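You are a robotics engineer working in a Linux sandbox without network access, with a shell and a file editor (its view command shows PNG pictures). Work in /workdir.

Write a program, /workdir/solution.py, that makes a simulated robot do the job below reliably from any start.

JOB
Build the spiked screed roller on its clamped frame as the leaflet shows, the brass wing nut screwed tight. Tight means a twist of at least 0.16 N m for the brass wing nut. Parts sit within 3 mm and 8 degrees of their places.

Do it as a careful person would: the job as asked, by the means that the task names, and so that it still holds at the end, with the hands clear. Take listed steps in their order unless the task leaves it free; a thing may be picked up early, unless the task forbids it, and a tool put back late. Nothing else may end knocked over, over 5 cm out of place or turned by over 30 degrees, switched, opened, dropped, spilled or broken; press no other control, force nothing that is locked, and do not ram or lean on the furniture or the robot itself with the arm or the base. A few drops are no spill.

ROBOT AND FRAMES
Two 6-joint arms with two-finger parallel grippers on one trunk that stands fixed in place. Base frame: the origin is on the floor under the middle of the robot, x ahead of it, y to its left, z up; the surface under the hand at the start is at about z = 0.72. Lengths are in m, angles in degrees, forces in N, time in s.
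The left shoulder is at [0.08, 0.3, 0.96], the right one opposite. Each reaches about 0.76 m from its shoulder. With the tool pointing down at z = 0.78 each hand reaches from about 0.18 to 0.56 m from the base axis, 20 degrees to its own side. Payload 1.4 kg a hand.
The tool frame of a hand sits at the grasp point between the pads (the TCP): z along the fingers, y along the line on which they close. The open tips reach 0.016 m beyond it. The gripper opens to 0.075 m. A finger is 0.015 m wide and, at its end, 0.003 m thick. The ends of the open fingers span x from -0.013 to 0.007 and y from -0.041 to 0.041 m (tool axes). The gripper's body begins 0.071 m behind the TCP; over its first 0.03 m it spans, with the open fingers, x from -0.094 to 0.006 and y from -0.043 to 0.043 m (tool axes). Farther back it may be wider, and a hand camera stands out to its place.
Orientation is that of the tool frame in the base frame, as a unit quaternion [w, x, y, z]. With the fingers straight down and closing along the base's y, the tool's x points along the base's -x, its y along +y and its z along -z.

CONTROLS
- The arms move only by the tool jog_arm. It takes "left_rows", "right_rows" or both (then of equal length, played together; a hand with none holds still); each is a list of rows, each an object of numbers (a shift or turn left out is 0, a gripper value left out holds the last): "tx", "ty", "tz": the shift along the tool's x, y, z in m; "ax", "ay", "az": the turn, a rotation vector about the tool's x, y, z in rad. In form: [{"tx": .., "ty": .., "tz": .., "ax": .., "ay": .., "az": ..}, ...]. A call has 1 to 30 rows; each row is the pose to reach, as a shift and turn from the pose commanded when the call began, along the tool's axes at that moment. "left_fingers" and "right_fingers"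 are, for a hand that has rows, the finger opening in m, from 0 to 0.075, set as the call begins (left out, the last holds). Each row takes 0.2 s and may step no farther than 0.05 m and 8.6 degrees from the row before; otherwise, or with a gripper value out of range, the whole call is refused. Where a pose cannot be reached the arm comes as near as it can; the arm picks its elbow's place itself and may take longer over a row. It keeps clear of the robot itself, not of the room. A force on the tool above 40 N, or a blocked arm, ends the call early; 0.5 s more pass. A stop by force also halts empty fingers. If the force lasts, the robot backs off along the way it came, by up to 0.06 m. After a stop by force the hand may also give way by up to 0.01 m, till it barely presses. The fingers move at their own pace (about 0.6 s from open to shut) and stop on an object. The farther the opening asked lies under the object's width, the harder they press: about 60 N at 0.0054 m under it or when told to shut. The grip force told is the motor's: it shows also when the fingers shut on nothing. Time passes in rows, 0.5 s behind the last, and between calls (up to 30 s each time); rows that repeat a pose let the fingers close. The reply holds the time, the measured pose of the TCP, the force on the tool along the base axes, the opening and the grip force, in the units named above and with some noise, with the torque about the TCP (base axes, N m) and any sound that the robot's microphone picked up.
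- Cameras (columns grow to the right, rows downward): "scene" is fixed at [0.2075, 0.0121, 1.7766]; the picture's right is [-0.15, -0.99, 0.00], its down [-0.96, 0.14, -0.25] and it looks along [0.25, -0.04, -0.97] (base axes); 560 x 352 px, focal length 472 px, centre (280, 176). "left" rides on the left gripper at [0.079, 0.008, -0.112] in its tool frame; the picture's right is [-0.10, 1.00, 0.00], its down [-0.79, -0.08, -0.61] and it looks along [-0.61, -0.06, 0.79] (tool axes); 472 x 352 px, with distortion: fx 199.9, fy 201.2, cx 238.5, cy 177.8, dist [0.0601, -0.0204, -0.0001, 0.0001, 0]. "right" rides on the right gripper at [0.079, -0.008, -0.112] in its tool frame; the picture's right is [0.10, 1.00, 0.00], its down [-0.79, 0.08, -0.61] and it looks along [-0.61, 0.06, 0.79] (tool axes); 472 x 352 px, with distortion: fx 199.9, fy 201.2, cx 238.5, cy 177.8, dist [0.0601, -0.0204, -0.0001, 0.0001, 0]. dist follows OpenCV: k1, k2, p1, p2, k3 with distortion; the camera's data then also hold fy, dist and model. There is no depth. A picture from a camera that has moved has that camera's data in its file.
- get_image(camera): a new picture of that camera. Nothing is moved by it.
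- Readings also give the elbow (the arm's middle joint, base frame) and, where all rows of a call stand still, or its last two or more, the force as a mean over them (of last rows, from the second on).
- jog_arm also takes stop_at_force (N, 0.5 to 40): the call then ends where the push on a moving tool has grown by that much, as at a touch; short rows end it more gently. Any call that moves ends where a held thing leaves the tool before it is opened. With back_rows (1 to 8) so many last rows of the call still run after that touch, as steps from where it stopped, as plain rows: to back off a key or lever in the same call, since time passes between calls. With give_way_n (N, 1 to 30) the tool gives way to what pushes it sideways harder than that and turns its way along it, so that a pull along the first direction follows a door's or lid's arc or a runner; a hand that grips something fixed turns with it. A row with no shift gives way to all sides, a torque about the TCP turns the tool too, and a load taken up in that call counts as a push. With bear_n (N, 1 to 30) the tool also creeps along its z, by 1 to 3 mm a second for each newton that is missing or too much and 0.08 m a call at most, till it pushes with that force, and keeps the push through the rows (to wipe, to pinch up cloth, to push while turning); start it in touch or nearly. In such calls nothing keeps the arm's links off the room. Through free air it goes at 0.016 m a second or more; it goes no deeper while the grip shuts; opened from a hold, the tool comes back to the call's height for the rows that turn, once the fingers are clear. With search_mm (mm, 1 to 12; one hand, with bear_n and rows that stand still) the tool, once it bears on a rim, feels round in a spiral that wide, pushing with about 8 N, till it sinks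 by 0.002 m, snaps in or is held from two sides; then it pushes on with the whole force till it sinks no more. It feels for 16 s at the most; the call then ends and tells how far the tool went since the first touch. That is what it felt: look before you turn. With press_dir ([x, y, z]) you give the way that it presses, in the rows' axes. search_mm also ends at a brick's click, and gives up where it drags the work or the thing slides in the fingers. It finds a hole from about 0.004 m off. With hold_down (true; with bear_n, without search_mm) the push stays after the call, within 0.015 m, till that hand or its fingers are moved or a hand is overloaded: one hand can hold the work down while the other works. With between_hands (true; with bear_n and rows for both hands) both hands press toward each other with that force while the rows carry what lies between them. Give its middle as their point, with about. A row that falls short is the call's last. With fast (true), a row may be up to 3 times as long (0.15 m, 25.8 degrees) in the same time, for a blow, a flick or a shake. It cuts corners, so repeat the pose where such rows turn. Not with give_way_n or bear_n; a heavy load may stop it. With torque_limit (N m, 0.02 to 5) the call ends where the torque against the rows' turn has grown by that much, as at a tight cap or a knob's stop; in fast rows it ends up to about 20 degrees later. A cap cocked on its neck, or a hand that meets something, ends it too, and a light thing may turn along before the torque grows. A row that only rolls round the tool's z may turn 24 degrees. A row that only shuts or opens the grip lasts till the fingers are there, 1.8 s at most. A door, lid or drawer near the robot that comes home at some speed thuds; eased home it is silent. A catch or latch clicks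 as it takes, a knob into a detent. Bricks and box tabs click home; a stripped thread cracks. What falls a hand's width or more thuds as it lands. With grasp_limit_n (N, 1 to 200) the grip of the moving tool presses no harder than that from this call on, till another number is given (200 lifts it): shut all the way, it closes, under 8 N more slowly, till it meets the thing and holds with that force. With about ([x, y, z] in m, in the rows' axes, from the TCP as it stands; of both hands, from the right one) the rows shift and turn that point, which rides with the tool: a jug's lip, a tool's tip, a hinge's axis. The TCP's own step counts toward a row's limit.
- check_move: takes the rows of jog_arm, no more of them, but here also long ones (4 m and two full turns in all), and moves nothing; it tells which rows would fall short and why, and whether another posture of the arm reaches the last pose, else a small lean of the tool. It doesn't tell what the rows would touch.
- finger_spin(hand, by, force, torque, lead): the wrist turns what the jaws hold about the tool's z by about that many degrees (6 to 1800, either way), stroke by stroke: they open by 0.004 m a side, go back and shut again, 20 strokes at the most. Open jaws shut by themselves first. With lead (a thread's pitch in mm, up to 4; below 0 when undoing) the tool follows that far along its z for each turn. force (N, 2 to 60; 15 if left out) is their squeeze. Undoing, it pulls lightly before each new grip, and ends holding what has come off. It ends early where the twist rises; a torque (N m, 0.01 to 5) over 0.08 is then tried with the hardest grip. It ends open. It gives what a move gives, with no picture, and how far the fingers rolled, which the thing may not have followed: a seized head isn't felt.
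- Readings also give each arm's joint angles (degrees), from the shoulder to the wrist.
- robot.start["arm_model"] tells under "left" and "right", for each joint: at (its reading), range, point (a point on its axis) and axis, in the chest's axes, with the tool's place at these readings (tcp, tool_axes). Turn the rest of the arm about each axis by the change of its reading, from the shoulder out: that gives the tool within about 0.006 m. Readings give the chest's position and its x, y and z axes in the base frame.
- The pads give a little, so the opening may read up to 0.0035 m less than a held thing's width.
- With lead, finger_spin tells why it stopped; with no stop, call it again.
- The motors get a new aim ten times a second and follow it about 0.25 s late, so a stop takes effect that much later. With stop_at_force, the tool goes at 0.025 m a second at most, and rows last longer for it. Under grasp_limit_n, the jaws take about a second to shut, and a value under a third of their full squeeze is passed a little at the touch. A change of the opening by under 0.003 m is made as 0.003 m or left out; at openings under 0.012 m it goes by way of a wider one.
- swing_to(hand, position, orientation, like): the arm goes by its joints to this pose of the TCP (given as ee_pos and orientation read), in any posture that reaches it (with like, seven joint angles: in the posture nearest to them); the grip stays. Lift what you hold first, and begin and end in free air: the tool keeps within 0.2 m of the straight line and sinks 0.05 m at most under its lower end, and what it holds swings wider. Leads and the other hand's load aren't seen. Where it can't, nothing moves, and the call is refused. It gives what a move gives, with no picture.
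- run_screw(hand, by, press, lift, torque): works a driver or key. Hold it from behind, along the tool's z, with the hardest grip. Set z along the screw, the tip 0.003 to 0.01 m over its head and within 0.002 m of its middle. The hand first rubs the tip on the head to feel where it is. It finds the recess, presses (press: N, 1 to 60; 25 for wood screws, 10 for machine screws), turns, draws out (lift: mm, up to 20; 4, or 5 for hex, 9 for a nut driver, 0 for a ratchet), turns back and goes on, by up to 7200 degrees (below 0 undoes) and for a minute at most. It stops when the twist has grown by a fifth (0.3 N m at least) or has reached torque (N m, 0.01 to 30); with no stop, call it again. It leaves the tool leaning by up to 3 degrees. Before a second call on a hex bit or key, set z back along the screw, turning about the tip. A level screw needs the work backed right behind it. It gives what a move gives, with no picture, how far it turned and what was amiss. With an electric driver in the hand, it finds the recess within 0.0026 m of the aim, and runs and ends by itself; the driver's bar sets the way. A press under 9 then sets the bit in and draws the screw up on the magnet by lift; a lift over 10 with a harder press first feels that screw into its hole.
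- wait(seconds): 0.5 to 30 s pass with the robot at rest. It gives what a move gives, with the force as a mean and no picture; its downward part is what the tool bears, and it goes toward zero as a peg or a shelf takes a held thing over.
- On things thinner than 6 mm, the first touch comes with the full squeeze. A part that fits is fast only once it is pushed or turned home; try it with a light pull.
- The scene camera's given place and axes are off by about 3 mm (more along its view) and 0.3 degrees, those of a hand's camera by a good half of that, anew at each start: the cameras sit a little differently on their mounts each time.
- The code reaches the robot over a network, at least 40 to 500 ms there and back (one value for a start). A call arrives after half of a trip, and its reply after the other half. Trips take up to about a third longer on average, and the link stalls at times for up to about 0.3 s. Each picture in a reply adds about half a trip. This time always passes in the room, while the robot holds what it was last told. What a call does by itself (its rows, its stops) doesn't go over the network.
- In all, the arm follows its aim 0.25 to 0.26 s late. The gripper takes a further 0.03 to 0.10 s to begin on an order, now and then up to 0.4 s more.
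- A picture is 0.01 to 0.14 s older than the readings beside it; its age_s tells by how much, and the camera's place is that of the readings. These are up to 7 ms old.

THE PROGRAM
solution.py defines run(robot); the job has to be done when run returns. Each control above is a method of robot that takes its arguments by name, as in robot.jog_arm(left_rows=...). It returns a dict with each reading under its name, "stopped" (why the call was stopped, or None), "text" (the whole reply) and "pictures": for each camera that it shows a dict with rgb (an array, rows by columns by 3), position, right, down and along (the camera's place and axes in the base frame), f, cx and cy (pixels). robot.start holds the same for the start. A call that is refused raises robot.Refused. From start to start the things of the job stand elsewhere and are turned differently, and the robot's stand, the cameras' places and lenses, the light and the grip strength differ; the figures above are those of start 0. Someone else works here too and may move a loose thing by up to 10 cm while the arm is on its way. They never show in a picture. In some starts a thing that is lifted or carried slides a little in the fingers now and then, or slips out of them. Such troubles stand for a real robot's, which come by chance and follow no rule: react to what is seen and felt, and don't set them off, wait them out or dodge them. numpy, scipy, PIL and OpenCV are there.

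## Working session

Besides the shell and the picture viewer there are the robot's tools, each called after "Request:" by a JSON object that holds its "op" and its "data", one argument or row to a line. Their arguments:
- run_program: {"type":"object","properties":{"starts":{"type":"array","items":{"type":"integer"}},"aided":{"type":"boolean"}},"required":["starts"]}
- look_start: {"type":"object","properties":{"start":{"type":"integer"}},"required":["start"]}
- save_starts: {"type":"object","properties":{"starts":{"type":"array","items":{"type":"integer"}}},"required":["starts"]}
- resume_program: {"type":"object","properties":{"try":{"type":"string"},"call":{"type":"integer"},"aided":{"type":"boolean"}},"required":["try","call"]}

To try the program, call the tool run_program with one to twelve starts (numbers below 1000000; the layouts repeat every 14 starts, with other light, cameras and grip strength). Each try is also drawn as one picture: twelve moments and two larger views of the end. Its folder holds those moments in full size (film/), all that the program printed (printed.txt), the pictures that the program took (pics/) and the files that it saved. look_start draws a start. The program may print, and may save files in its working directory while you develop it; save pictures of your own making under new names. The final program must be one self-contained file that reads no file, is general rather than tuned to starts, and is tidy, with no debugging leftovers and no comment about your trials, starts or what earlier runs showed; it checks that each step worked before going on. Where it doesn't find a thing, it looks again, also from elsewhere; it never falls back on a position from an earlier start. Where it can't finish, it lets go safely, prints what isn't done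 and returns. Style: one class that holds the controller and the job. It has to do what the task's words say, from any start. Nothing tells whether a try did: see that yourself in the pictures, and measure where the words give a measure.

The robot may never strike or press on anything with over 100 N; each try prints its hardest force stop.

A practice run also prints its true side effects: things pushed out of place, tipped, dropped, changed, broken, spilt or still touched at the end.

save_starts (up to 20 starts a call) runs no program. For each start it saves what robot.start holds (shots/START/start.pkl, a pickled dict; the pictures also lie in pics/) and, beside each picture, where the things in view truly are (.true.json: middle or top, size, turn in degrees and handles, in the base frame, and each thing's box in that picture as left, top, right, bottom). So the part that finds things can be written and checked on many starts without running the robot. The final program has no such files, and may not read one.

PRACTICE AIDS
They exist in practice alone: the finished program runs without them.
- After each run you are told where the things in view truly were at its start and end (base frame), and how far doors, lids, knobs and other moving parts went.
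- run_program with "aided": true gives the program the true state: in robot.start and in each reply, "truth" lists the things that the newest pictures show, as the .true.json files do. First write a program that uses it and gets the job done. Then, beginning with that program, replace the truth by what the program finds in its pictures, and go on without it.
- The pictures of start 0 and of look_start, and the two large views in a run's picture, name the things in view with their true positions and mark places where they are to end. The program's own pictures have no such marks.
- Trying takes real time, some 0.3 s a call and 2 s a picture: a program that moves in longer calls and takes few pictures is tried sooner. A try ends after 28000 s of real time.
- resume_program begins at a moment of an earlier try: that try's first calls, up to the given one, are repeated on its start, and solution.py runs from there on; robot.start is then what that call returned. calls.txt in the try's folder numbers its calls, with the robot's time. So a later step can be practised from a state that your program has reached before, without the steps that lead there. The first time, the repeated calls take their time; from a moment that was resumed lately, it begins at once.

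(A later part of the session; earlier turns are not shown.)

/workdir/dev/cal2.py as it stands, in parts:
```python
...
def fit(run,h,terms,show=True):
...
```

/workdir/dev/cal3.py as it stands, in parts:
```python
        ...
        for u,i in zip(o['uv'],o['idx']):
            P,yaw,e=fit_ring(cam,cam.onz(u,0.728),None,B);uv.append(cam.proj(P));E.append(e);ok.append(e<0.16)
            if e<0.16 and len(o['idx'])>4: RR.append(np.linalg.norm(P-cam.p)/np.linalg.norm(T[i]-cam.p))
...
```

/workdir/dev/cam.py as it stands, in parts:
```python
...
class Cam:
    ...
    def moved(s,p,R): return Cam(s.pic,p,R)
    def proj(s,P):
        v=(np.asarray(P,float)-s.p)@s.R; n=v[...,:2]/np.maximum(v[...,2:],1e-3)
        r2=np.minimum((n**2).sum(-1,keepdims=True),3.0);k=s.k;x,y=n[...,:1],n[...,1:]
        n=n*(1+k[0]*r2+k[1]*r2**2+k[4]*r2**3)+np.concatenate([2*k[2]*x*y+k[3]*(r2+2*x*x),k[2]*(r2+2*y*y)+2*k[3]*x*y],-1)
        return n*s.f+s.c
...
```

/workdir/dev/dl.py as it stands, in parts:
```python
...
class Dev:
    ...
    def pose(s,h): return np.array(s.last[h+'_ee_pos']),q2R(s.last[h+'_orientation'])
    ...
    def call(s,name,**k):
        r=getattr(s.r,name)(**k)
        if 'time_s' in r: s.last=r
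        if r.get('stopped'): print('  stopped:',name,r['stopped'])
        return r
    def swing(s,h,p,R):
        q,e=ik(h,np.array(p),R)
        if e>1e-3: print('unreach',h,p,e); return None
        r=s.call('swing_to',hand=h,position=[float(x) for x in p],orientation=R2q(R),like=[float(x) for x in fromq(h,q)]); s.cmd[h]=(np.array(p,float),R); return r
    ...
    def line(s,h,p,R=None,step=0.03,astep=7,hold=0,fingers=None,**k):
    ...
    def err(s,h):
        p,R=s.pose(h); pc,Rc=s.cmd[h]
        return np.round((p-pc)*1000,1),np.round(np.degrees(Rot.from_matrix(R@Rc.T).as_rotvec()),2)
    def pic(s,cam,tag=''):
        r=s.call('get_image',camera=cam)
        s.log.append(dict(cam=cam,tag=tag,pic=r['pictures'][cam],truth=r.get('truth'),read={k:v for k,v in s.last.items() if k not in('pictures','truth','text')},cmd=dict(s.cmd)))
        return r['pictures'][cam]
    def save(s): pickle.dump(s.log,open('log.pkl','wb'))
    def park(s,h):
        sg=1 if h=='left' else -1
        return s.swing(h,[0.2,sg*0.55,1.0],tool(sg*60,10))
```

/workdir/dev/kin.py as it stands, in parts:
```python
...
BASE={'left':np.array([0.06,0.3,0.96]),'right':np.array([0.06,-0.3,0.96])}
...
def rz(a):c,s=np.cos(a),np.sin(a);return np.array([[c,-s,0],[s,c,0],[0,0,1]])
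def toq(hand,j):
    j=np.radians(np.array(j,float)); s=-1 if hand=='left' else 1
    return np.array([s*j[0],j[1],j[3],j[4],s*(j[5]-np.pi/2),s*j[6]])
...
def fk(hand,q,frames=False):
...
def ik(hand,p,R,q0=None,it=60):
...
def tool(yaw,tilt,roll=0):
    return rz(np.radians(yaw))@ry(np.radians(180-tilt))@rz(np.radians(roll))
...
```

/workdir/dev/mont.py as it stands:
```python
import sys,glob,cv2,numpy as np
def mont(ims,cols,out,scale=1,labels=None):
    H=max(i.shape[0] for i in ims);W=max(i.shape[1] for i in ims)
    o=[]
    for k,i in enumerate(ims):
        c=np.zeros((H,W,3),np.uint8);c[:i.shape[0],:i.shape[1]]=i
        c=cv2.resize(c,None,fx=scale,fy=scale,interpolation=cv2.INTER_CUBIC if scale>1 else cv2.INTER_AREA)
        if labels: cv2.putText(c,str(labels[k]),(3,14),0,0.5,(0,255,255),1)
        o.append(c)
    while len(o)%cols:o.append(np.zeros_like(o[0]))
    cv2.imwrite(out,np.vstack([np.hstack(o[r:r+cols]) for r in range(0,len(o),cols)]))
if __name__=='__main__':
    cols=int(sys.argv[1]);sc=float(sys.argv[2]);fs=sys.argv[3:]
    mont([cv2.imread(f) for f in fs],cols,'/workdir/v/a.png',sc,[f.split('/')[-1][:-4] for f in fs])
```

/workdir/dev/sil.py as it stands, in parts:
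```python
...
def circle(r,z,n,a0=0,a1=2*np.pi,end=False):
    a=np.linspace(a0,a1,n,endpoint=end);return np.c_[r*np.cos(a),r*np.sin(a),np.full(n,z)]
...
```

View /workdir/v/a.png

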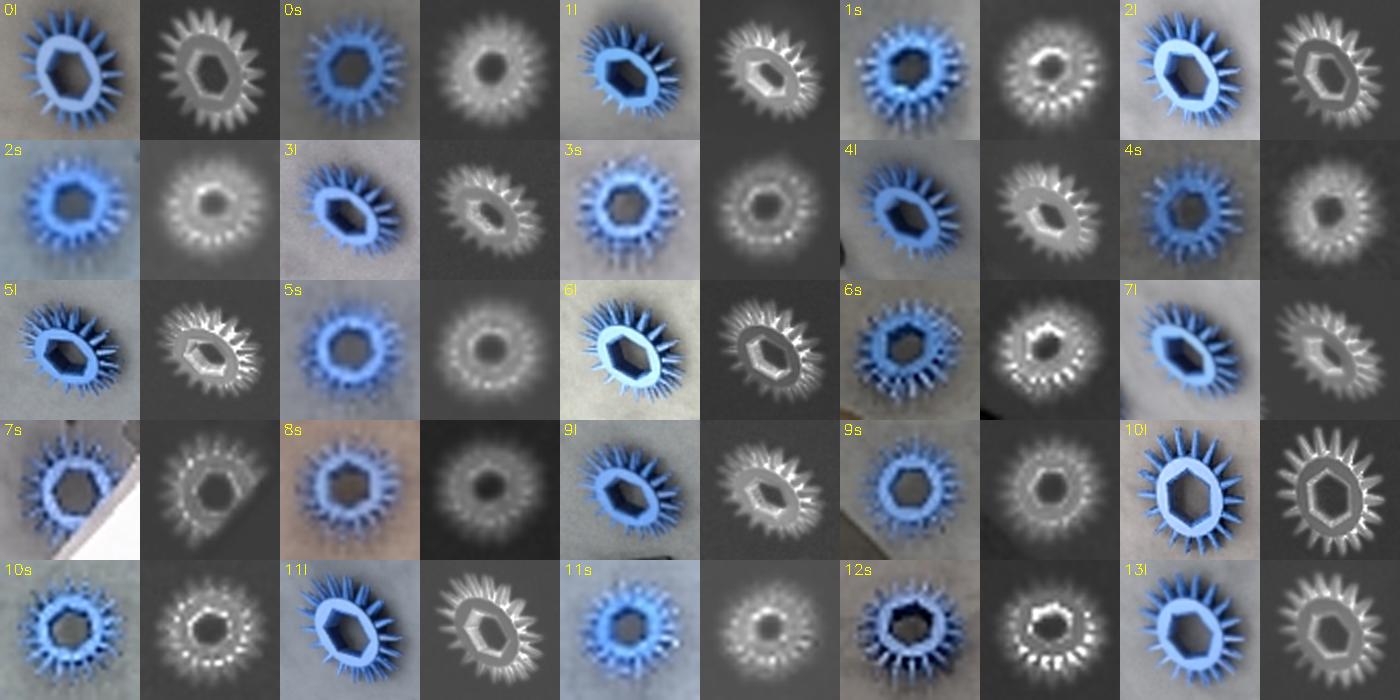

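```bash
cd /workdir
cat > dev/cal0.py <<'EOF'
import sys;sys.path.insert(0,'/workdir/dev')
from cam import *
import pickle
def grav(h,q):
    p,R,F=fk(h,q,True)
    pts=[((F[1][0]+F[2][0])/2,1.2,1),((F[2][0]+F[3][0])/2,1.0,2),(F[4][0],0.5,3),(F[4][0]+0.06*R[:,2],0.8,5)]
    t=np.zeros(6)
    for c,m,last in pts:
        for j in range(last+1): t[j]+=np.cross(c-F[j][0],[0,0,-9.81*m])@F[j][1]
    return t
def truepose(d,h,q):
    g=grav(h,q);p,R=fk(h,q+d['off']+d['comp']*g+d['gs']*np.tanh(g/0.05))
    Rb=Rot.from_rotvec(d['base'][3:]).as_matrix();return BASE[h]+Rb@(p-BASE[h])+d['base'][:3],Rb@R
def truecam(d,l):
    h=l['cam'];cam=Cam(l['pic']);q=toq(h,l['read'][h+'_joint angles']);p,R=fk(h,q)
    cp=R.T@(cam.p-p);cR=R.T@cam.R;p,R=truepose(d,h,q)
    return cam.moved(p+R@(cp+d['cam'][:3]),R@Rot.from_rotvec(d['cam'][3:]).as_matrix()@cR)
def rect(cam,o,u,v,nu,nv,res):
    g=np.array(o)+np.arange(nu)[None,:,None]*res*np.array(u)+np.arange(nv)[:,None,None]*res*np.array(v)
    uv=cam.proj(g).astype(np.float32);return cv2.remap(cam.rgb[...,::-1].copy(),uv[...,0],uv[...,1],cv2.INTER_CUBIC)
def grid(im,step):
    im=im.copy()
    for x in range(0,im.shape[1],step):
        for y in range(0,im.shape[0],step): cv2.circle(im,(x,y),1,(0,255,0) if (x//step)%5 or (y//step)%5 else (0,0,255),-1)
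    return im
EOF
sed -i 's/ok.append(e<0.16)/ok.append(e<0.3)/' dev/cal3.py; sed -i '/^for r in runs:/,$d' dev/cal3.py
cat >> dev/cal3.py <<'EOF'
CAL={(r[10:],h[0:]):fit(r,h,['off','cam','base','comp','back','gs'],h=='left') for r in runs for h in('right','left')}
pickle.dump({(int(k[0][4:]),k[1]):v for k,v in CAL.items()},open('/workdir/dev/cal.pkl','wb'))
EOF
python3 dev/cal3.py
cat > /tmp/t.py <<'EOF'
import sys;sys.path.insert(0,'/workdir/dev')
from cal0 import *
from mont import mont
CAL=pickle.load(open('dev/cal.pkl','rb'))
L=pickle.load(open('runs/004_start0/log.pkl','rb'))
out=[]
for i in(3,13):
    cam=truecam(CAL[0,'right'],L[i])
    out.append(grid(rect(cam,[0.58,0.01,0.726],[0,-1,0],[-1,0,0],400,450,0.0004),25))
    out.append(grid(rect(cam,[0.43,-0.056,0.97],[1,0,0],[0,0,-1],700,650,0.0004),25))
mont([np.hstack([np.pad(out[0],((0,200),(0,0),(0,0))),np.pad(out[2],((0,200),(0,0),(0,0))),out[3]])],1,'v/a.png')
EOF
python3 /tmp/t.py
```

```text
3.7561419010162354 280 [0.09 0.18 0.22 0.25 0.3 ] [ 99.53 102.42 104.13]
4.474719762802124 320 [0.08 0.18 0.22 0.26 0.29] [100.79 102.61 104.2 ]
_start0 right ['off', 'cam', 'base', 'comp', 'back', 'gs'] n 33 286 med 0.23 rms 0.28
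_start0 left ['off', 'cam', 'base', 'comp', 'back', 'gs'] n 31 244 med 0.29 rms 0.28
      off [-0.08  0.88 -0.22  4.5  -0.06  1.13]
      cam [-0.13  1.41  2.99 -0.02 -0.06 -0.03]
      base [19.21 -0.41 -3.21  0.47 -1.21 -0.  ]
      comp [-0.    0.03  0.05  0.23  0.4   0.  ]
      back [-0.05 -0.   -0.   -0.    0.01 -0.01]
      gs [-0.    0.04 -0.01  0.18  0.15  0.  ]
start13 right ['off', 'cam', 'base', 'comp', 'back', 'gs'] n 33 324 med 0.24 rms 0.33
start13 left ['off', 'cam', 'base', 'comp', 'back', 'gs'] n 32 284 med 0.29 rms 0.33
      off [ 0.02  0.85  0.67  4.56 -1.44  0.62]
      cam [-2.01 -0.33  0.69  0.12 -0.19  0.02]
      base [21.95 -2.82 -1.98  0.34 -1.04  0.  ]
      comp [ 0.    0.02 -0.05  0.25  0.12  0.  ]
      back [-0.08 -0.03 -0.03 -0.03  0.01 -0.  ]
      gs [ 0.    0.03  0.03  0.18  0.15 -0.  ]
```

View /workdir/v/a.png

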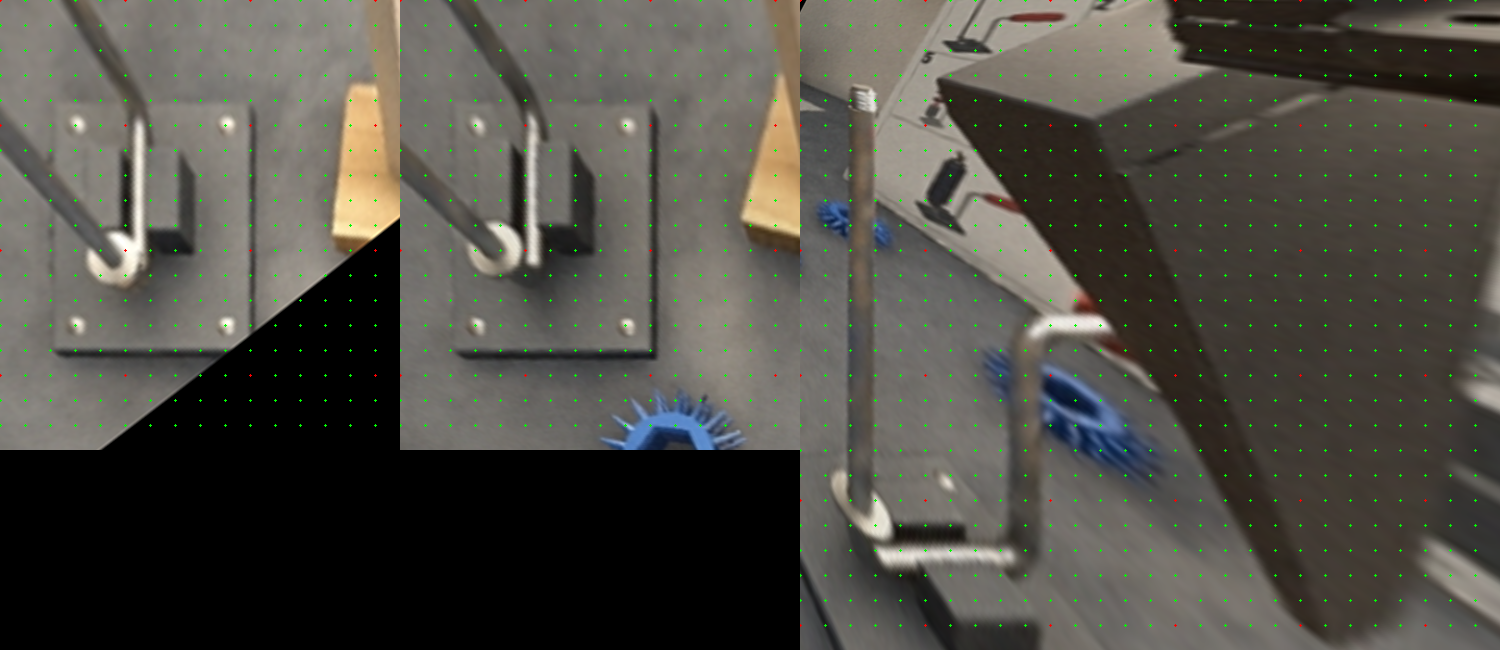

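```bash
cd /workdir; cat > /tmp/t.py <<'EOF'
import sys;sys.path.insert(0,'/workdir/dev')
from cal0 import *
from mont import mont
CAL=pickle.load(open('dev/cal.pkl','rb'))
L=pickle.load(open('runs/005_start0/log.pkl','rb'))+pickle.load(open('runs/004_start0/log.pkl','rb'))[1:6]
out=[]
for h in('right','left'):
  acc=[]
  for l in L:
    if l['cam']!=h: continue
    cam=truecam(CAL[0,h],l)
    if abs(cam.p[1]+0.051)<0.12: continue
    rgb=cam.rgb.astype(np.float32)+1;rgb[190:]=0;rgb[140:,130:350]=0;cam.rgb=rgb
    a=rect(cam,[0.43,-0.051,0.96],[1,0,0],[0,0,-1],750,625,0.0004);a[a.min(2)<1]=np.nan;acc.append(a)
  out.append(grid(np.nan_to_num(np.nanmedian(acc,0)).clip(0,255).astype(np.uint8),25))
mont(out,2,'v/a.png')
EOF
python3 /tmp/t.py 2>/dev/null
```

```text
(no output)
```

View /workdir/v/a.png

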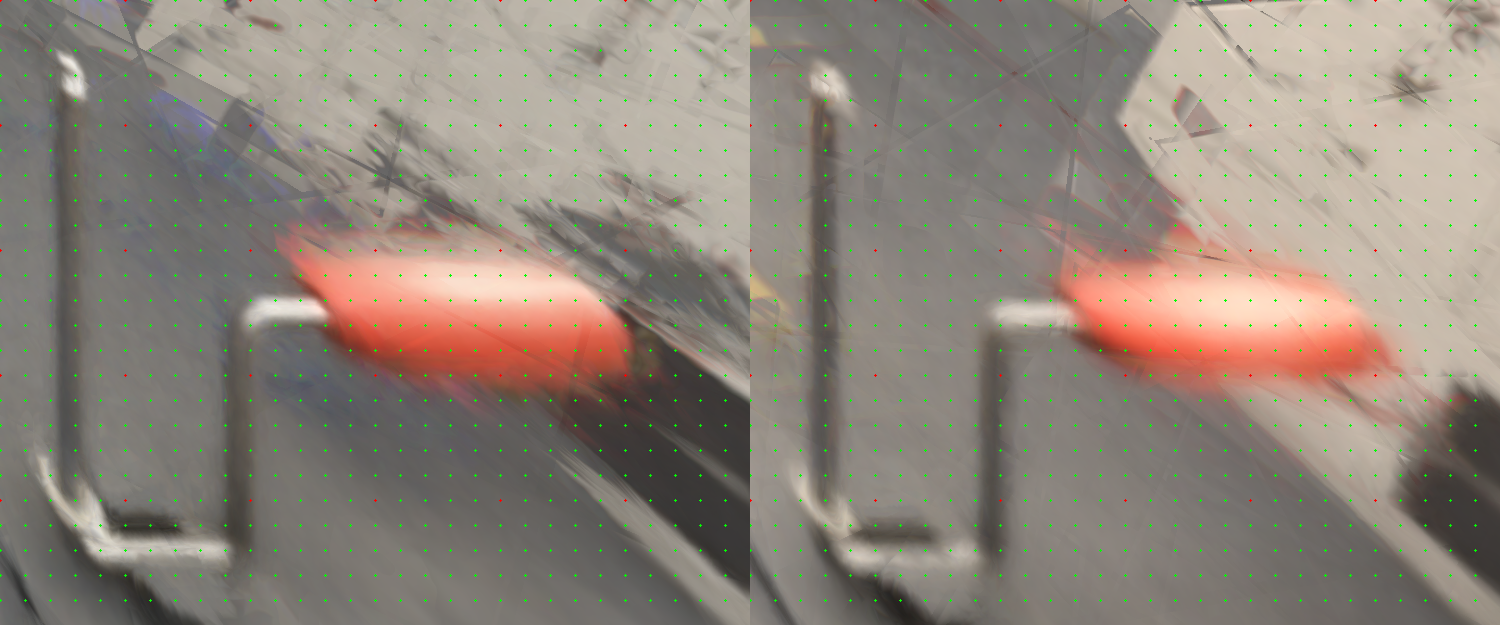

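```bash
cd /workdir
cat > solution.py <<'EOF'
import sys; sys.path.insert(0,'/workdir/dev')
from dl import *
np.set_printoptions(precision=2,suppress=True,linewidth=200)
def run(robot):
    d=Dev(robot)
    d.park('left')
    h='right'
    d.swing(h,[0.35,-0.25,1.0],tool(10,35))
    p0=np.array([0.44,-0.07,0.98]);R=tool(30,35)
    d.swing(h,p0,R)
    def jerr():
        q,_=ik(h,*d.pose(h),d.q(h));qc,_=ik(h,*d.cmd[h],q);return np.degrees(q-qc)
    for ax in range(3):
        out=[]
        for s in (1,2,3,4,5,4.5,4,3,2,1,0,-1,0):
            p=p0.copy();p[ax]+=s*0.001;d.line(h,p,R);out.append(f'{s}:{np.round((d.pose(h)[0]-p0)*1000,1)}')
        print(ax,' '.join(out))
    for k,dp in enumerate(([0.02,0,0],[-0.02,0,0],[0,0.02,0],[0,-0.02,0],[0,0,0.02],[0,0,-0.02])):
        d.line(h,p0+dp,R);d.line(h,p0,R,step=0.005);a=jerr();e=d.err(h)[0];d.call('wait',seconds=1);print(dp,e,a,'later',d.err(h)[0],d.last[h+'_ft_force'])
    # gripper shape
    d.swing(h,[0.35,-0.1,1.0],tool(0,0))
    for p,yaw,t,tag in (([0.30,0.06,1.06],-75,40,'side'),([0.2,0.03,1.05],-45,45,'back')):
        if d.swing('left',p,tool(yaw,t)): d.pic('left',tag)
    d.swing('left',[0.36,0.1,1.06],tool(-80,55))
    for roll in (0,90,-90):
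        d.swing(h,[0.35,-0.12,1.0],tool(0,0,roll)); d.pic('left',f'roll{roll}')
    d.save()
EOF
```

```text
(no output)
```

Request:
{"op": "run_program", "data": {
  "starts": [0]
}}

```text
start 0: the program ran to its end; ended at 73 s after 72 calls; force stops 0; side effects: none; picture: runs/006_start0/film.png
truly, at the start (base frame, m): six-sided core middle [0.508, -0.156, 0.798], turned -96.0 degrees; spike ring middle [0.308, -0.086, 0.728], turned 174.0 degrees; spike ring middle [0.394, -0.1, 0.728], turned -7.0 degrees; spike ring middle [0.439, 0.061, 0.728], turned -27.0 degrees; spike ring middle [0.443, 0.186, 0.728], turned -119.0 degrees; spike ring middle [0.33, 0.232, 0.728], turned 45.0 degrees; spike ring middle [0.539, 0.131, 0.728], turned -2.0 degrees; spike ring middle [0.633, 0.009, 0.728], turned 121.0 degrees; spike ring middle [0.645, 0.155, 0.728], turned -83.0 degrees; end disc middle [0.574, -0.259, 0.726], turned 6.0 degrees; end disc middle [0.433, -0.184, 0.726], turned 179.0 degrees; steel collar middle [0.424, -0.308, 0.725], turned -45.0 degrees; brass wing nut middle [0.434, -0.378, 0.728], turned 26.0 degrees; square walnut block middle [0.413, 0.342, 0.73], turned -91.0 degrees; short walnut block middle [0.343, 0.325, 0.73], turned -91.0 degrees; short walnut block middle [0.483, 0.325, 0.73], turned -89.0 degrees
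truly, at the end (base frame, m): six-sided core middle [0.508, -0.156, 0.798], turned -96.0 degrees; spike ring middle [0.308, -0.086, 0.728], turned 174.0 degrees; spike ring middle [0.394, -0.1, 0.728], turned -7.0 degrees; spike ring middle [0.439, 0.061, 0.728], turned -27.0 degrees; spike ring middle [0.443, 0.186, 0.728], turned -119.0 degrees; spike ring middle [0.33, 0.232, 0.728], turned 45.0 degrees; spike ring middle [0.539, 0.131, 0.728], turned -2.0 degrees; spike ring middle [0.633, 0.009, 0.728], turned 121.0 degrees; spike ring middle [0.645, 0.155, 0.728], turned -83.0 degrees; end disc middle [0.574, -0.259, 0.726], turned 6.0 degrees; end disc middle [0.433, -0.184, 0.726], turned 179.0 degrees; steel collar middle [0.424, -0.308, 0.725], turned -45.0 degrees; brass wing nut middle [0.434, -0.378, 0.728], turned 26.0 degrees; peg block middle [0.508, -0.156, 0.74], turned -96.0 degrees; short walnut block middle [0.343, 0.325, 0.73], turned -91.0 degrees; square walnut block middle [0.413, 0.342, 0.73], turned -91.0 degrees
truly, parts that move: blue mailer left inner wall turns from 90 (shut) to 0 (open) degrees: -0 at the start, -0 to -0 on the way, -0 at the end
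0 1:[-0.2  0.4  1.4] 2:[2.1 0.7 1.1] 3:[2.1 0.7 0.6] 4:[3.2 0.1 1.6] 5:[4.5 1.  1.4] 4.5:[4.3 1.  1.9] 4:[4.6 0.5 1.7] 3:[4.1 1.3 1.6] 2:[ 3.1  1.1 -0.2] 1:[ 2.   0.9 -1.7] 0:[ 0.6  0.7 -2.4] -1:[-0.3  0.4 -1.8] 0:[-0.1  0.2 -1.9]
1 1:[-0.2  0.5 -1.9] 2:[-0.4  1.7 -0.8] 3:[-0.5  2.3 -1. ] 4:[-1.3  3.6 -1.1] 5:[-1.3  5.   0.4] 4.5:[-1.3  5.   0.5] 4:[-1.3  5.   0.5] 3:[-0.7  3.9  0.3] 2:[-0.1  4.1  0.7] 1:[0.4 2.6 0.8] 0:[ 0.8  1.6 -0.3] -1:[ 0.9  0.5 -0.7] 0:[ 0.9  0.5 -0.7]
2 1:[-0.4  2.1 -0.1] 2:[0.3 0.1 0.2] 3:[0.3 0.5 1.3] 4:[-0.3  0.1  1.4] 5:[0.1 0.4 3.6] 4.5:[0.1 0.5 3.7] 4:[0.3 0.2 3.6] 3:[0.2 0.3 3.6] 2:[-1.   0.5  0.9] 1:[-0.3 -0.4  0.7] 0:[ 0.2  0.3 -0.1] -1:[ 0.3  1.  -0.1] 0:[0.5 0.5 0.1]
[0.02, 0, 0] [ 0.2  0.  -2.2] [ 0.03  0.34 -0.06  0.05  0.06 -0.24] later [ 0.2 -0.1 -2.3] [1.9, 0.2, 1.3]
[-0.02, 0, 0] [-0.3 -0.8  1.1] [ 0.03 -0.25  0.12  0.02  0.25 -0.07] later [-0.5 -0.6  1.3] [-1.3, -1.1, -1.1]
[0, 0.02, 0] [ 0.4  0.5 -2.5] [ 0.13  0.48 -0.19  0.09  0.3   0.05] later [ 0.3  0.5 -2.5] [1.4, 0.8, -0.1]
[0, -0.02, 0] [-0.6 -1.   0. ] [-0.04 -0.27  0.37 -0.15 -0.   -0.33] later [-0.2 -0.3  0.5] [-1.7, -1.9, -0.8]
[0, 0, 0.02] [-0.1  0.4  2.6] [ 0.12 -0.14 -0.35  0.32  0.15 -0.1 ] later [-0.1  0.4  2.6] [0.4, 1.1, 0.2]
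[0, 0, -0.02] [-0.1  0.6 -1.9] [ 0.16  0.16  0.18 -0.24  0.23 -0.05] later [-0.1  0.6 -1.9] [0.6, -0.1, -0.3]
```

```bash
cd /workdir; cat > /tmp/t.py <<'EOF'
import sys;sys.path.insert(0,'/workdir/dev')
from cal0 import *
from mont import mont
CAL=pickle.load(open('dev/cal.pkl','rb'))
L=pickle.load(open('runs/006_start0/log.pkl','rb'))
out=[]
for l in L:
    cam=truecam(CAL[0,'left'],l);p,R=truepose(CAL[0,'right'],'right',toq('right',l['read']['right_joint angles']))
    print(l['tag'],np.round(R.T@(cam.p-p),3))
    if l['tag'] in('roll90','roll-90'): im=rect(cam,p+R@[-0.03*0,-0.1,-0.25],R[:,1],R[:,2],400,560,0.0005)
    else: im=rect(cam,p+R@[-0.1,0,-0.25],R[:,0],R[:,2],440,560,0.0005)
    out.append(grid(np.clip(im**0.7*6,0,255).astype(np.uint8),20))
mont(out,3,'v/a.png',1,[l['tag'] for l in L])
EOF
python3 /tmp/t.py
```

```text
side [ 0.057  0.3   -0.09 ]
back [ 0.216  0.253 -0.064]
roll0 [-0.01   0.359 -0.059]
roll90 [ 0.358  0.013 -0.055]
roll-90 [-0.36  -0.007 -0.056]
```

View /workdir/v/a.png

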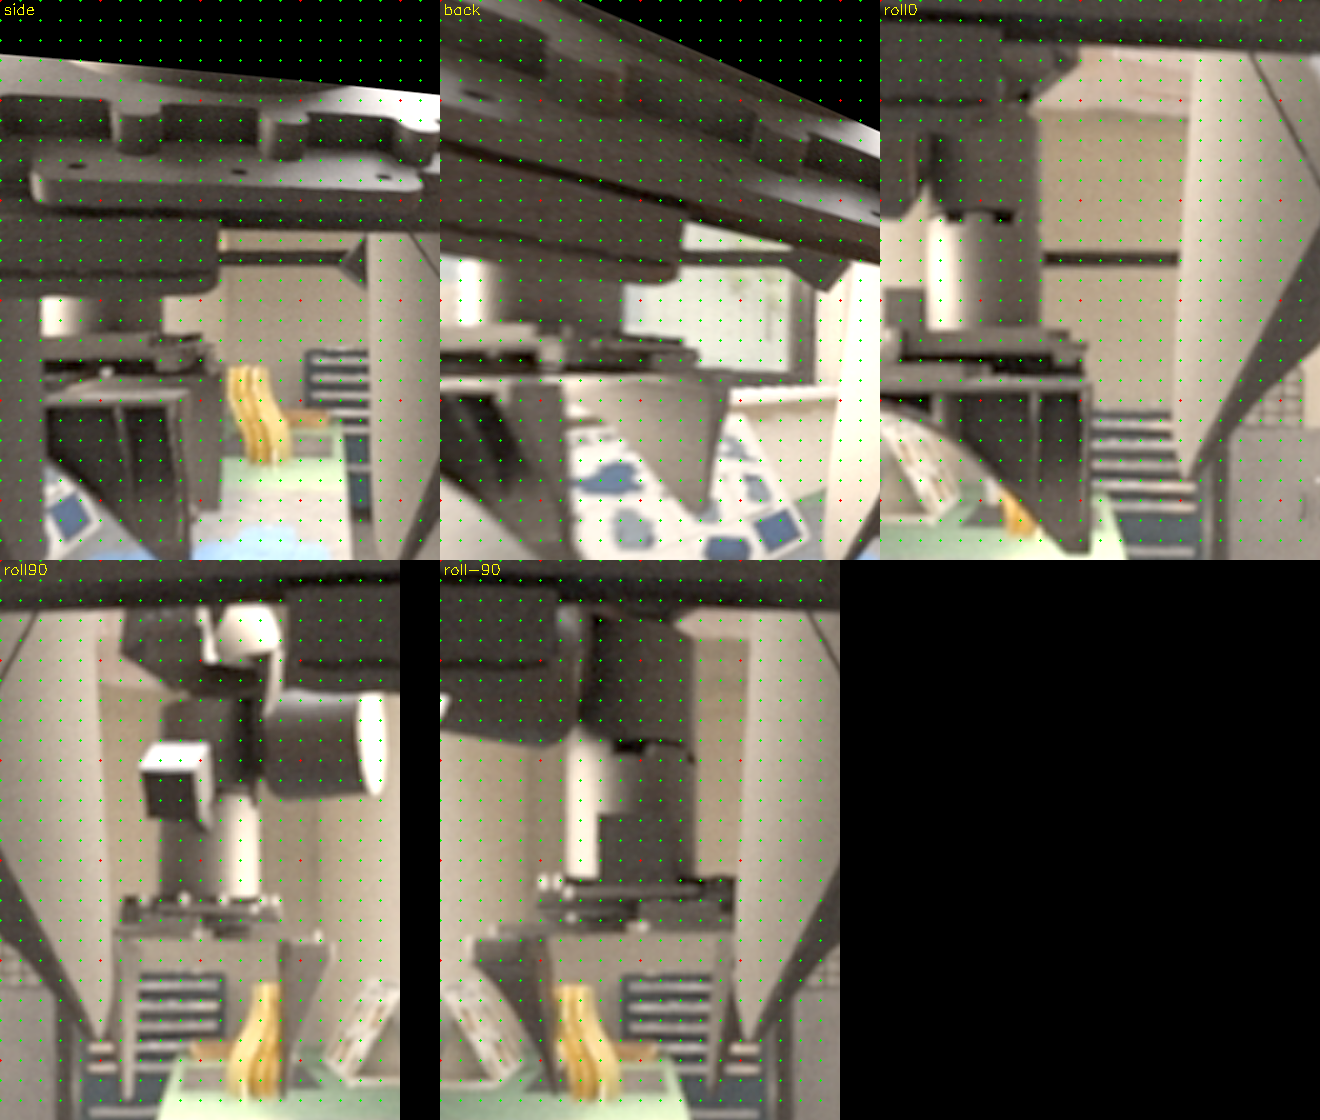

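```bash
cd /workdir
cat >> dev/dl.py <<'EOF'
from cal0 import truepose,truecam
class Cal(Dev):
    def __init__(s,robot,start):
        super().__init__(robot); C=pickle.load(open('/workdir/dev/cal.pkl','rb')); s.C={h:C[start,h] for h in BASE}
    def true(s,h):
        q,_=ik(h,*s.pose(h),s.q(h)); return truepose(s.C[h],h,q)
    def toread(s,h,p,R):
        pr,Rr=np.array(p,float),R
        for i in range(4):
            q,e=ik(h,pr,Rr);pt,Rt=truepose(s.C[h],h,q);p1,R1=fk(h,q);pr=p1+(p-pt);Rr=R@Rt.T@R1
        if e>1e-3: print('UNREACH',p,e)
        return pr,Rr
    def tswing(s,h,p,R): return s.swing(h,*s.toread(h,np.array(p,float),R))
    def tline(s,h,p,R,**k): return s.line(h,*s.toread(h,np.array(p,float),R),**k)
    def settle(s,h,p,R,tol=0.0005,n=8,ztol=0.001):
        for i in range(n):
            e=p-s.true(h)[0]
            if np.hypot(*e[:2])<tol and abs(e[2])<ztol: break
            s.line(h,s.cmd[h][0]+e*0.8)
        return i
    def grip(s,h,w,**k):
        return s.line(h,s.cmd[h][0],fingers=w,hold=3,**k)
    def thing(s,name,near):
        r=s.call('get_image',camera=s.eye); s.lastpic=r
        T=[t for t in r['truth'] if t['name']==name]
        return min(T,key=lambda t:np.linalg.norm(np.array(t['centre'])-near)) if T else None
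EOF
cat > solution.py <<'EOF'
import sys; sys.path.insert(0,'/workdir/dev')
from dl import *
np.set_printoptions(precision=1,suppress=True,linewidth=200)
AX=np.array([0.460,-0.051,0.934]);Z=np.array([0,0,1.])
def run(robot):
    d=Cal(robot,0);h='right';d.eye='left'
    d.tswing('left',[0.36,0.15,1.0],tool(-50,45));d.tswing('left',AX+[-0.07,0.075,0.0],tool(-47,50))
    P=np.array([0.433,-0.184,0.726]);R=tool(-10,35)
    g=P+Z*0.011-R[:,2]*[1,1,0]*0.012
    d.tswing(h,g+Z*0.1-R[:,2]*0.03,R);d.tline(h,g+Z*0.02,R,fingers=0.06);d.tline(h,g,R,step=0.005);d.settle(h,g,R);d.pic(h)
    d.grip(h,0.0);print('w',d.last[h+'_gripper_width'],d.last[h+'_grasp_force'])
    p,R1=d.true(h);off=R1.T@(P-p);off[1]=0;print('off',off*1000)
    d.tline(h,g+Z*0.03,R);d.tline(h,[0.38,-0.184,0.98],R)
    R=tool(30,35)
    top=AX+Z*0.012-R@off
    d.tline(h,top+Z*0.02,R);d.tline(h,top,R);d.settle(h,top,R);d.pic(h);d.pic('left')
    for dx,dy in((0,0),(1.5,0),(-1.5,0),(0,1.5),(0,-1.5),(3,0),(-3,0),(0,3),(0,-3),(4.5,0),(0,4.5),(0,0)):
        t=top+np.array([dx,dy,0])*0.001
        d.tline(h,t+Z*0.004,R);d.tline(h,t-Z*0.002,R);n=d.settle(h,t-Z*0.002,R,ztol=0.002);a=d.true(h)[0]
        d.line(h,d.cmd[h][0]-Z*0.016,step=0.002);b=d.true(h)[0];f=d.last[h+'_ft_force']
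        print((dx,dy),n,(a-top)*1000,(b-top)*1000,f,d.last[h+'_gripper_width'])
        if (dx,dy)!=(0,0) or n<0: pass
        last=d.cmd[h][0]
        d.line(h,d.cmd[h][0]+Z*0.02,step=0.005)
    d.line(h,last,step=0.002);d.pic('left')
    d.line(h,d.cmd[h][0]-Z*0.06,step=0.005);print((d.true(h)[0]-top)*1000,d.last[h+'_ft_force']);d.pic('left');d.pic(h)
    r=d.grip(h,0.06);print(r['text'][-300:])
    d.line(h,d.cmd[h][0]-R[:,2]*0.08);d.pic(h);print(d.thing('end disc',AX))
    d.save()
EOF
```

```text
(no output)
```

Request:
{"op": "run_program", "data": {
  "starts": [0],
  "aided": true
}}

```text
start 0: the program ran to its end; ended at 144 s after 129 calls; force stops 0; side effects: none; picture: runs/007_start0/film.png
truly, at the start (base frame, m): six-sided core middle [0.508, -0.156, 0.798], turned -96.0 degrees; spike ring middle [0.308, -0.086, 0.728], turned 174.0 degrees; spike ring middle [0.394, -0.1, 0.728], turned -7.0 degrees; spike ring middle [0.439, 0.061, 0.728], turned -27.0 degrees; spike ring middle [0.443, 0.186, 0.728], turned -119.0 degrees; spike ring middle [0.33, 0.232, 0.728], turned 45.0 degrees; spike ring middle [0.539, 0.131, 0.728], turned -2.0 degrees; spike ring middle [0.633, 0.009, 0.728], turned 121.0 degrees; spike ring middle [0.645, 0.155, 0.728], turned -83.0 degrees; end disc middle [0.574, -0.259, 0.726], turned 6.0 degrees; end disc middle [0.433, -0.184, 0.726], turned 179.0 degrees; steel collar middle [0.424, -0.308, 0.725], turned -45.0 degrees; brass wing nut middle [0.434, -0.378, 0.728], turned 26.0 degrees; square walnut block middle [0.413, 0.342, 0.73], turned -91.0 degrees; short walnut block middle [0.343, 0.325, 0.73], turned -91.0 degrees; short walnut block middle [0.483, 0.325, 0.73], turned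 -89.0 degrees
truly, at the end (base frame, m): six-sided core middle [0.508, -0.156, 0.798], turned -96.0 degrees; spike ring middle [0.308, -0.086, 0.728], turned 174.0 degrees; spike ring middle [0.394, -0.1, 0.728], turned -7.0 degrees; spike ring middle [0.439, 0.061, 0.728], turned -27.0 degrees; spike ring middle [0.443, 0.186, 0.728], turned -119.0 degrees; spike ring middle [0.33, 0.232, 0.728], turned 45.0 degrees; spike ring middle [0.539, 0.131, 0.728], turned -2.0 degrees; spike ring middle [0.633, 0.009, 0.728], turned 121.0 degrees; spike ring middle [0.645, 0.155, 0.728], turned -83.0 degrees; end disc middle [0.574, -0.259, 0.726], turned 6.0 degrees; end disc middle [0.496, 0.009, 0.73], turned 136.0 degrees; steel collar middle [0.424, -0.308, 0.725], turned -45.0 degrees; brass wing nut middle [0.434, -0.378, 0.728], turned 26.0 degrees; peg block middle [0.508, -0.156, 0.74], turned -96.0 degrees; short walnut block middle [0.343, 0.325, 0.73], turned -91.0 degrees; short walnut block middle [0.483, 0.325, 0.73], turned -89.0 degrees
truly, parts that move: blue mailer left inner wall turns from 90 (shut) to 0 (open) degrees: -0 at the start, -0 to -0 on the way, -0 at the end
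w 0.0381 59.7
off [ 2.4  0.  12.5]
(0, 0) 1 [-0.3 -0.3 -2.2] [ 4.4  2.6 -5.6] [0.8, 1.2, 4.3] 0.0381
(1.5, 0) 7 [ 1.6  0.4 -0.9] [ 6.2  3.8 -5.5] [2.1, 1.2, 5.1] 0.0381
(-1.5, 0) 2 [-1.5 -0.2 -1. ] [ 3.1  2.4 -5.4] [1.1, 1.4, 3.5] 0.0381
(0, 1.5) 3 [-0.4  1.6 -2.5] [ 5.2  4.2 -5.7] [-0.6, -0.5, 4.3] 0.0381
(0, -1.5) 7 [ 0.  -0.9 -0.8] [ 4.3  0.7 -5.4] [2.5, 0.0, 3.0] 0.0381
(3, 0) 1 [ 2.7 -0.  -0.5] [ 7.4  2.5 -5.6] [0.8, 1.7, 4.7] 0.0381
(-3, 0) 6 [-3.   0.  -3.2] [ -3.4   0.5 -17.3] [-0.9, -0.5, 0.3] 0.0381
(0, 3) 2 [-0.1  3.1 -1.5] [ 5.5  7.1 -5.5] [0.3, 0.3, 5.2] 0.0381
(0, -3) 7 [ 0.6 -4.4 -3.2] [ 5.1 -1.6 -5.7] [1.4, 1.6, 4.0] 0.0381
(4.5, 0) 3 [ 4.1 -0.1 -2.1] [10.   3.3 -5.6] [0.4, -0.2, 5.5] 0.0381
(0, 4.5) 1 [-0.3  4.3 -2.8] [ 3.2  6.6 -5.4] [1.1, 1.1, 3.4] 0.0381
(0, 0) 1 [-0.1  0.  -1.4] [ 5.   2.3 -5.7] [1.1, 0.4, 2.7] 0.0381
[ 16.9   9.2 -60.3] [2.0, 0.9, 0.8]
grasp_force: 0.1
right_joint angles: [32.3, 24.6, 0.0, 101.5, 16.4, 91.2, 3.6]
right_elbow: [0.1699, -0.2309, 1.1999]
right joints allow a turn about the tool's z of: [110.0, -70.0]
chest position: [-0.0002, -0.0001, 0.9599]
chest axes: [[1.0, 0.0, 0.0], [0.0, 1.0, 0.0], [0.0, 0.0, 1.0]]
heard: thud
{'name': 'end disc', 'centre': [0.496, 0.009, 0.73], 'size': [0.04, 0.04, 0.012], 'yaw': 136.0, 'tilt': 168, 'foot_top_z': [0.718, 0.742]}
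```

```bash
cd /workdir; python3 -c "
import sys,pickle;sys.path.insert(0,'dev')
from mont import *
L=pickle.load(open('runs/007_start0/log.pkl','rb'))
mont([l['pic']['rgb'][::-1,::-1,::-1][70:330,100:380] for l in L[:3]],3,'v/a.png',2)
"
```

```text
(no output)
```

View /workdir/v/a.png

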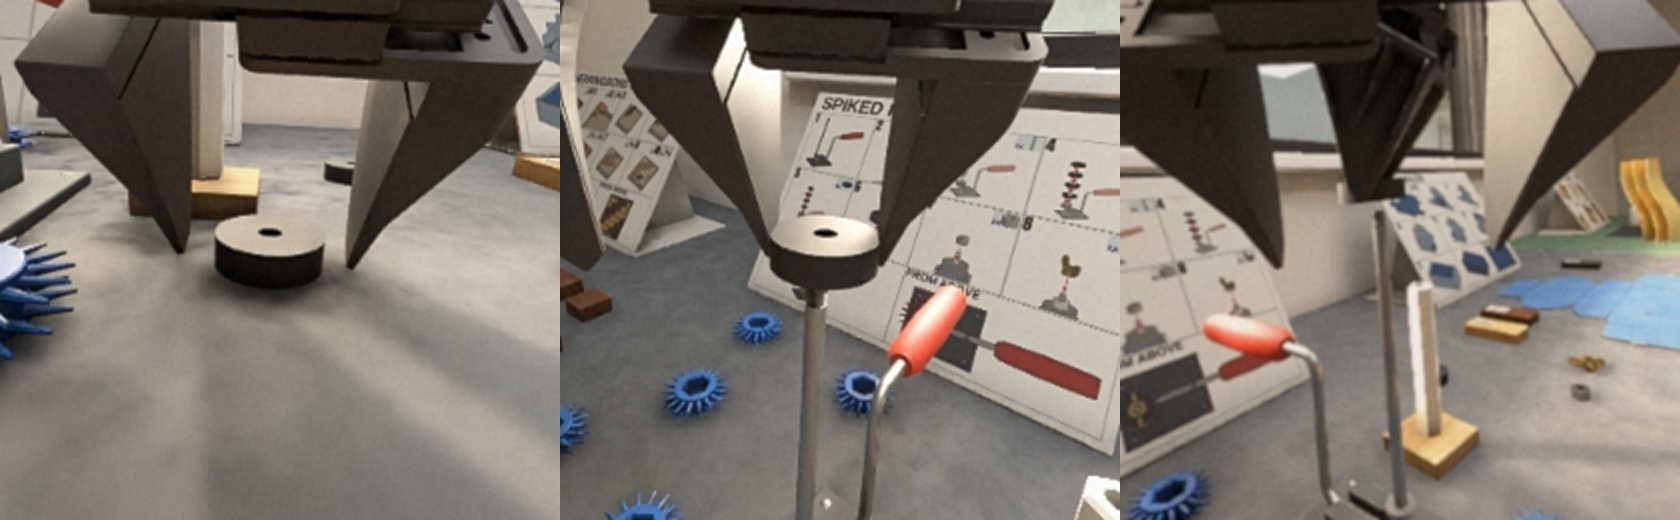

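```bash
cd /workdir
cat > solution.py <<'EOF'
import sys; sys.path.insert(0,'/workdir/dev')
from dl import *
np.set_printoptions(precision=1,suppress=True,linewidth=200)
AX=np.array([0.460,-0.051,0.934]);Z=np.array([0,0,1.])
def run(robot):
    d=Cal(robot,0);h='right';d.eye='left'
    d.tswing('left',[0.36,0.15,1.0],tool(-50,45));d.tswing('left',AX+[-0.07,0.075,0.0],tool(-47,50))
    P=np.array([0.433,-0.184,0.726]);R=tool(-10,35)
    g=P+Z*0.011-R[:,2]*[1,1,0]*0.012
    d.tswing(h,g+Z*0.1-R[:,2]*0.03,R);d.tline(h,g+Z*0.02,R,fingers=0.06);d.tline(h,g,R,step=0.005);d.settle(h,g,R);d.pic(h)
    d.grip(h,0.0)
    p,R1=d.true(h);off=R1.T@(P-p);off[1]=0
    d.tline(h,g+Z*0.03,R);d.tline(h,[0.38,-0.184,0.98],R)
    R=tool(32,35);A=rz(np.radians(32));u,v=A[:,0],A[:,1]
    top=AX+Z*0.006-R@off+[-0.0034,0.0005,0]
    pos=lambda:A.T@(d.true(h)[0]-top)*1000
    d.tline(h,top+Z*0.02,R);d.tline(h,top+Z*0.006,R)
    print('zero jogs',*[(d.line(h,d.cmd[h][0]),pos())[1] for i in range(6)])
    print('waits',*[(d.call('wait',seconds=0.5),pos())[1] for i in range(4)])
    for lat in(-2,-1.5,-1,-0.5,0,0.5,1,1.5,2):
        t=top-u*0.004+v*lat*0.001+Z*0.004
        d.tline(h,t+Z*0.004,R);d.tline(h,t,R);d.settle(h,t,R,ztol=0.002,tol=0.0004);a=pos()
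        d.line(h,d.cmd[h][0]-Z*0.010-u*0.002,step=0.002);b=pos()
        d.line(h,d.cmd[h][0]+u*0.009,step=0.0006);c=pos()
        print(lat,a,b,c,d.last[h+'_ft_force'])
        d.line(h,d.cmd[h][0]+Z*0.015-u*0.003,step=0.005)
    for dx,dy in((2,0),(-2,0),(0,2),(-2,-2)):
        t=top+u*dx*0.001+v*dy*0.001+Z*0.003
        d.tline(h,t+Z*0.004,R);d.tline(h,t,R);d.settle(h,t,R,ztol=0.002);a=pos();t0=d.last['time_s']
        r=d.call('jog_arm',right_rows=[{}]*3,bear_n=4,search_mm=4,press_dir=[float(x) for x in R.T@-Z])
        print((dx,dy),a,pos(),round(d.last['time_s']-t0,1),{k:v for k,v in r.items() if not k.startswith(('left_','right_','chest','truth','text','pic','time','right joints'))})
        d.cmd[h]=d.pose(h);d.line(h,d.cmd[h][0]+Z*((12-pos()[2])*0.001),step=0.005);print('   after',pos(),d.err(h));d.tswing(h,top+Z*0.015,R)
    t=top-u*0.003+Z*0.004
    d.tline(h,t,R);d.settle(h,t,R,ztol=0.002,tol=0.0004)
    d.line(h,d.cmd[h][0]-Z*0.010-u*0.002,step=0.002);d.line(h,d.cmd[h][0]+u*0.007,step=0.0006);print(pos())
    if pos()[2]<-2:
        d.tline(h,top-Z*0.075,R,step=0.005);print(pos(),d.last[h+'_ft_force']);d.pic('left');d.pic(h)
        r=d.grip(h,0.06);print(r.get('heard'))
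        d.line(h,d.cmd[h][0]-R[:,2]*0.08);d.pic(h);print(d.thing('end disc',AX))
    d.save()
EOF
```

```text
(no output)
```

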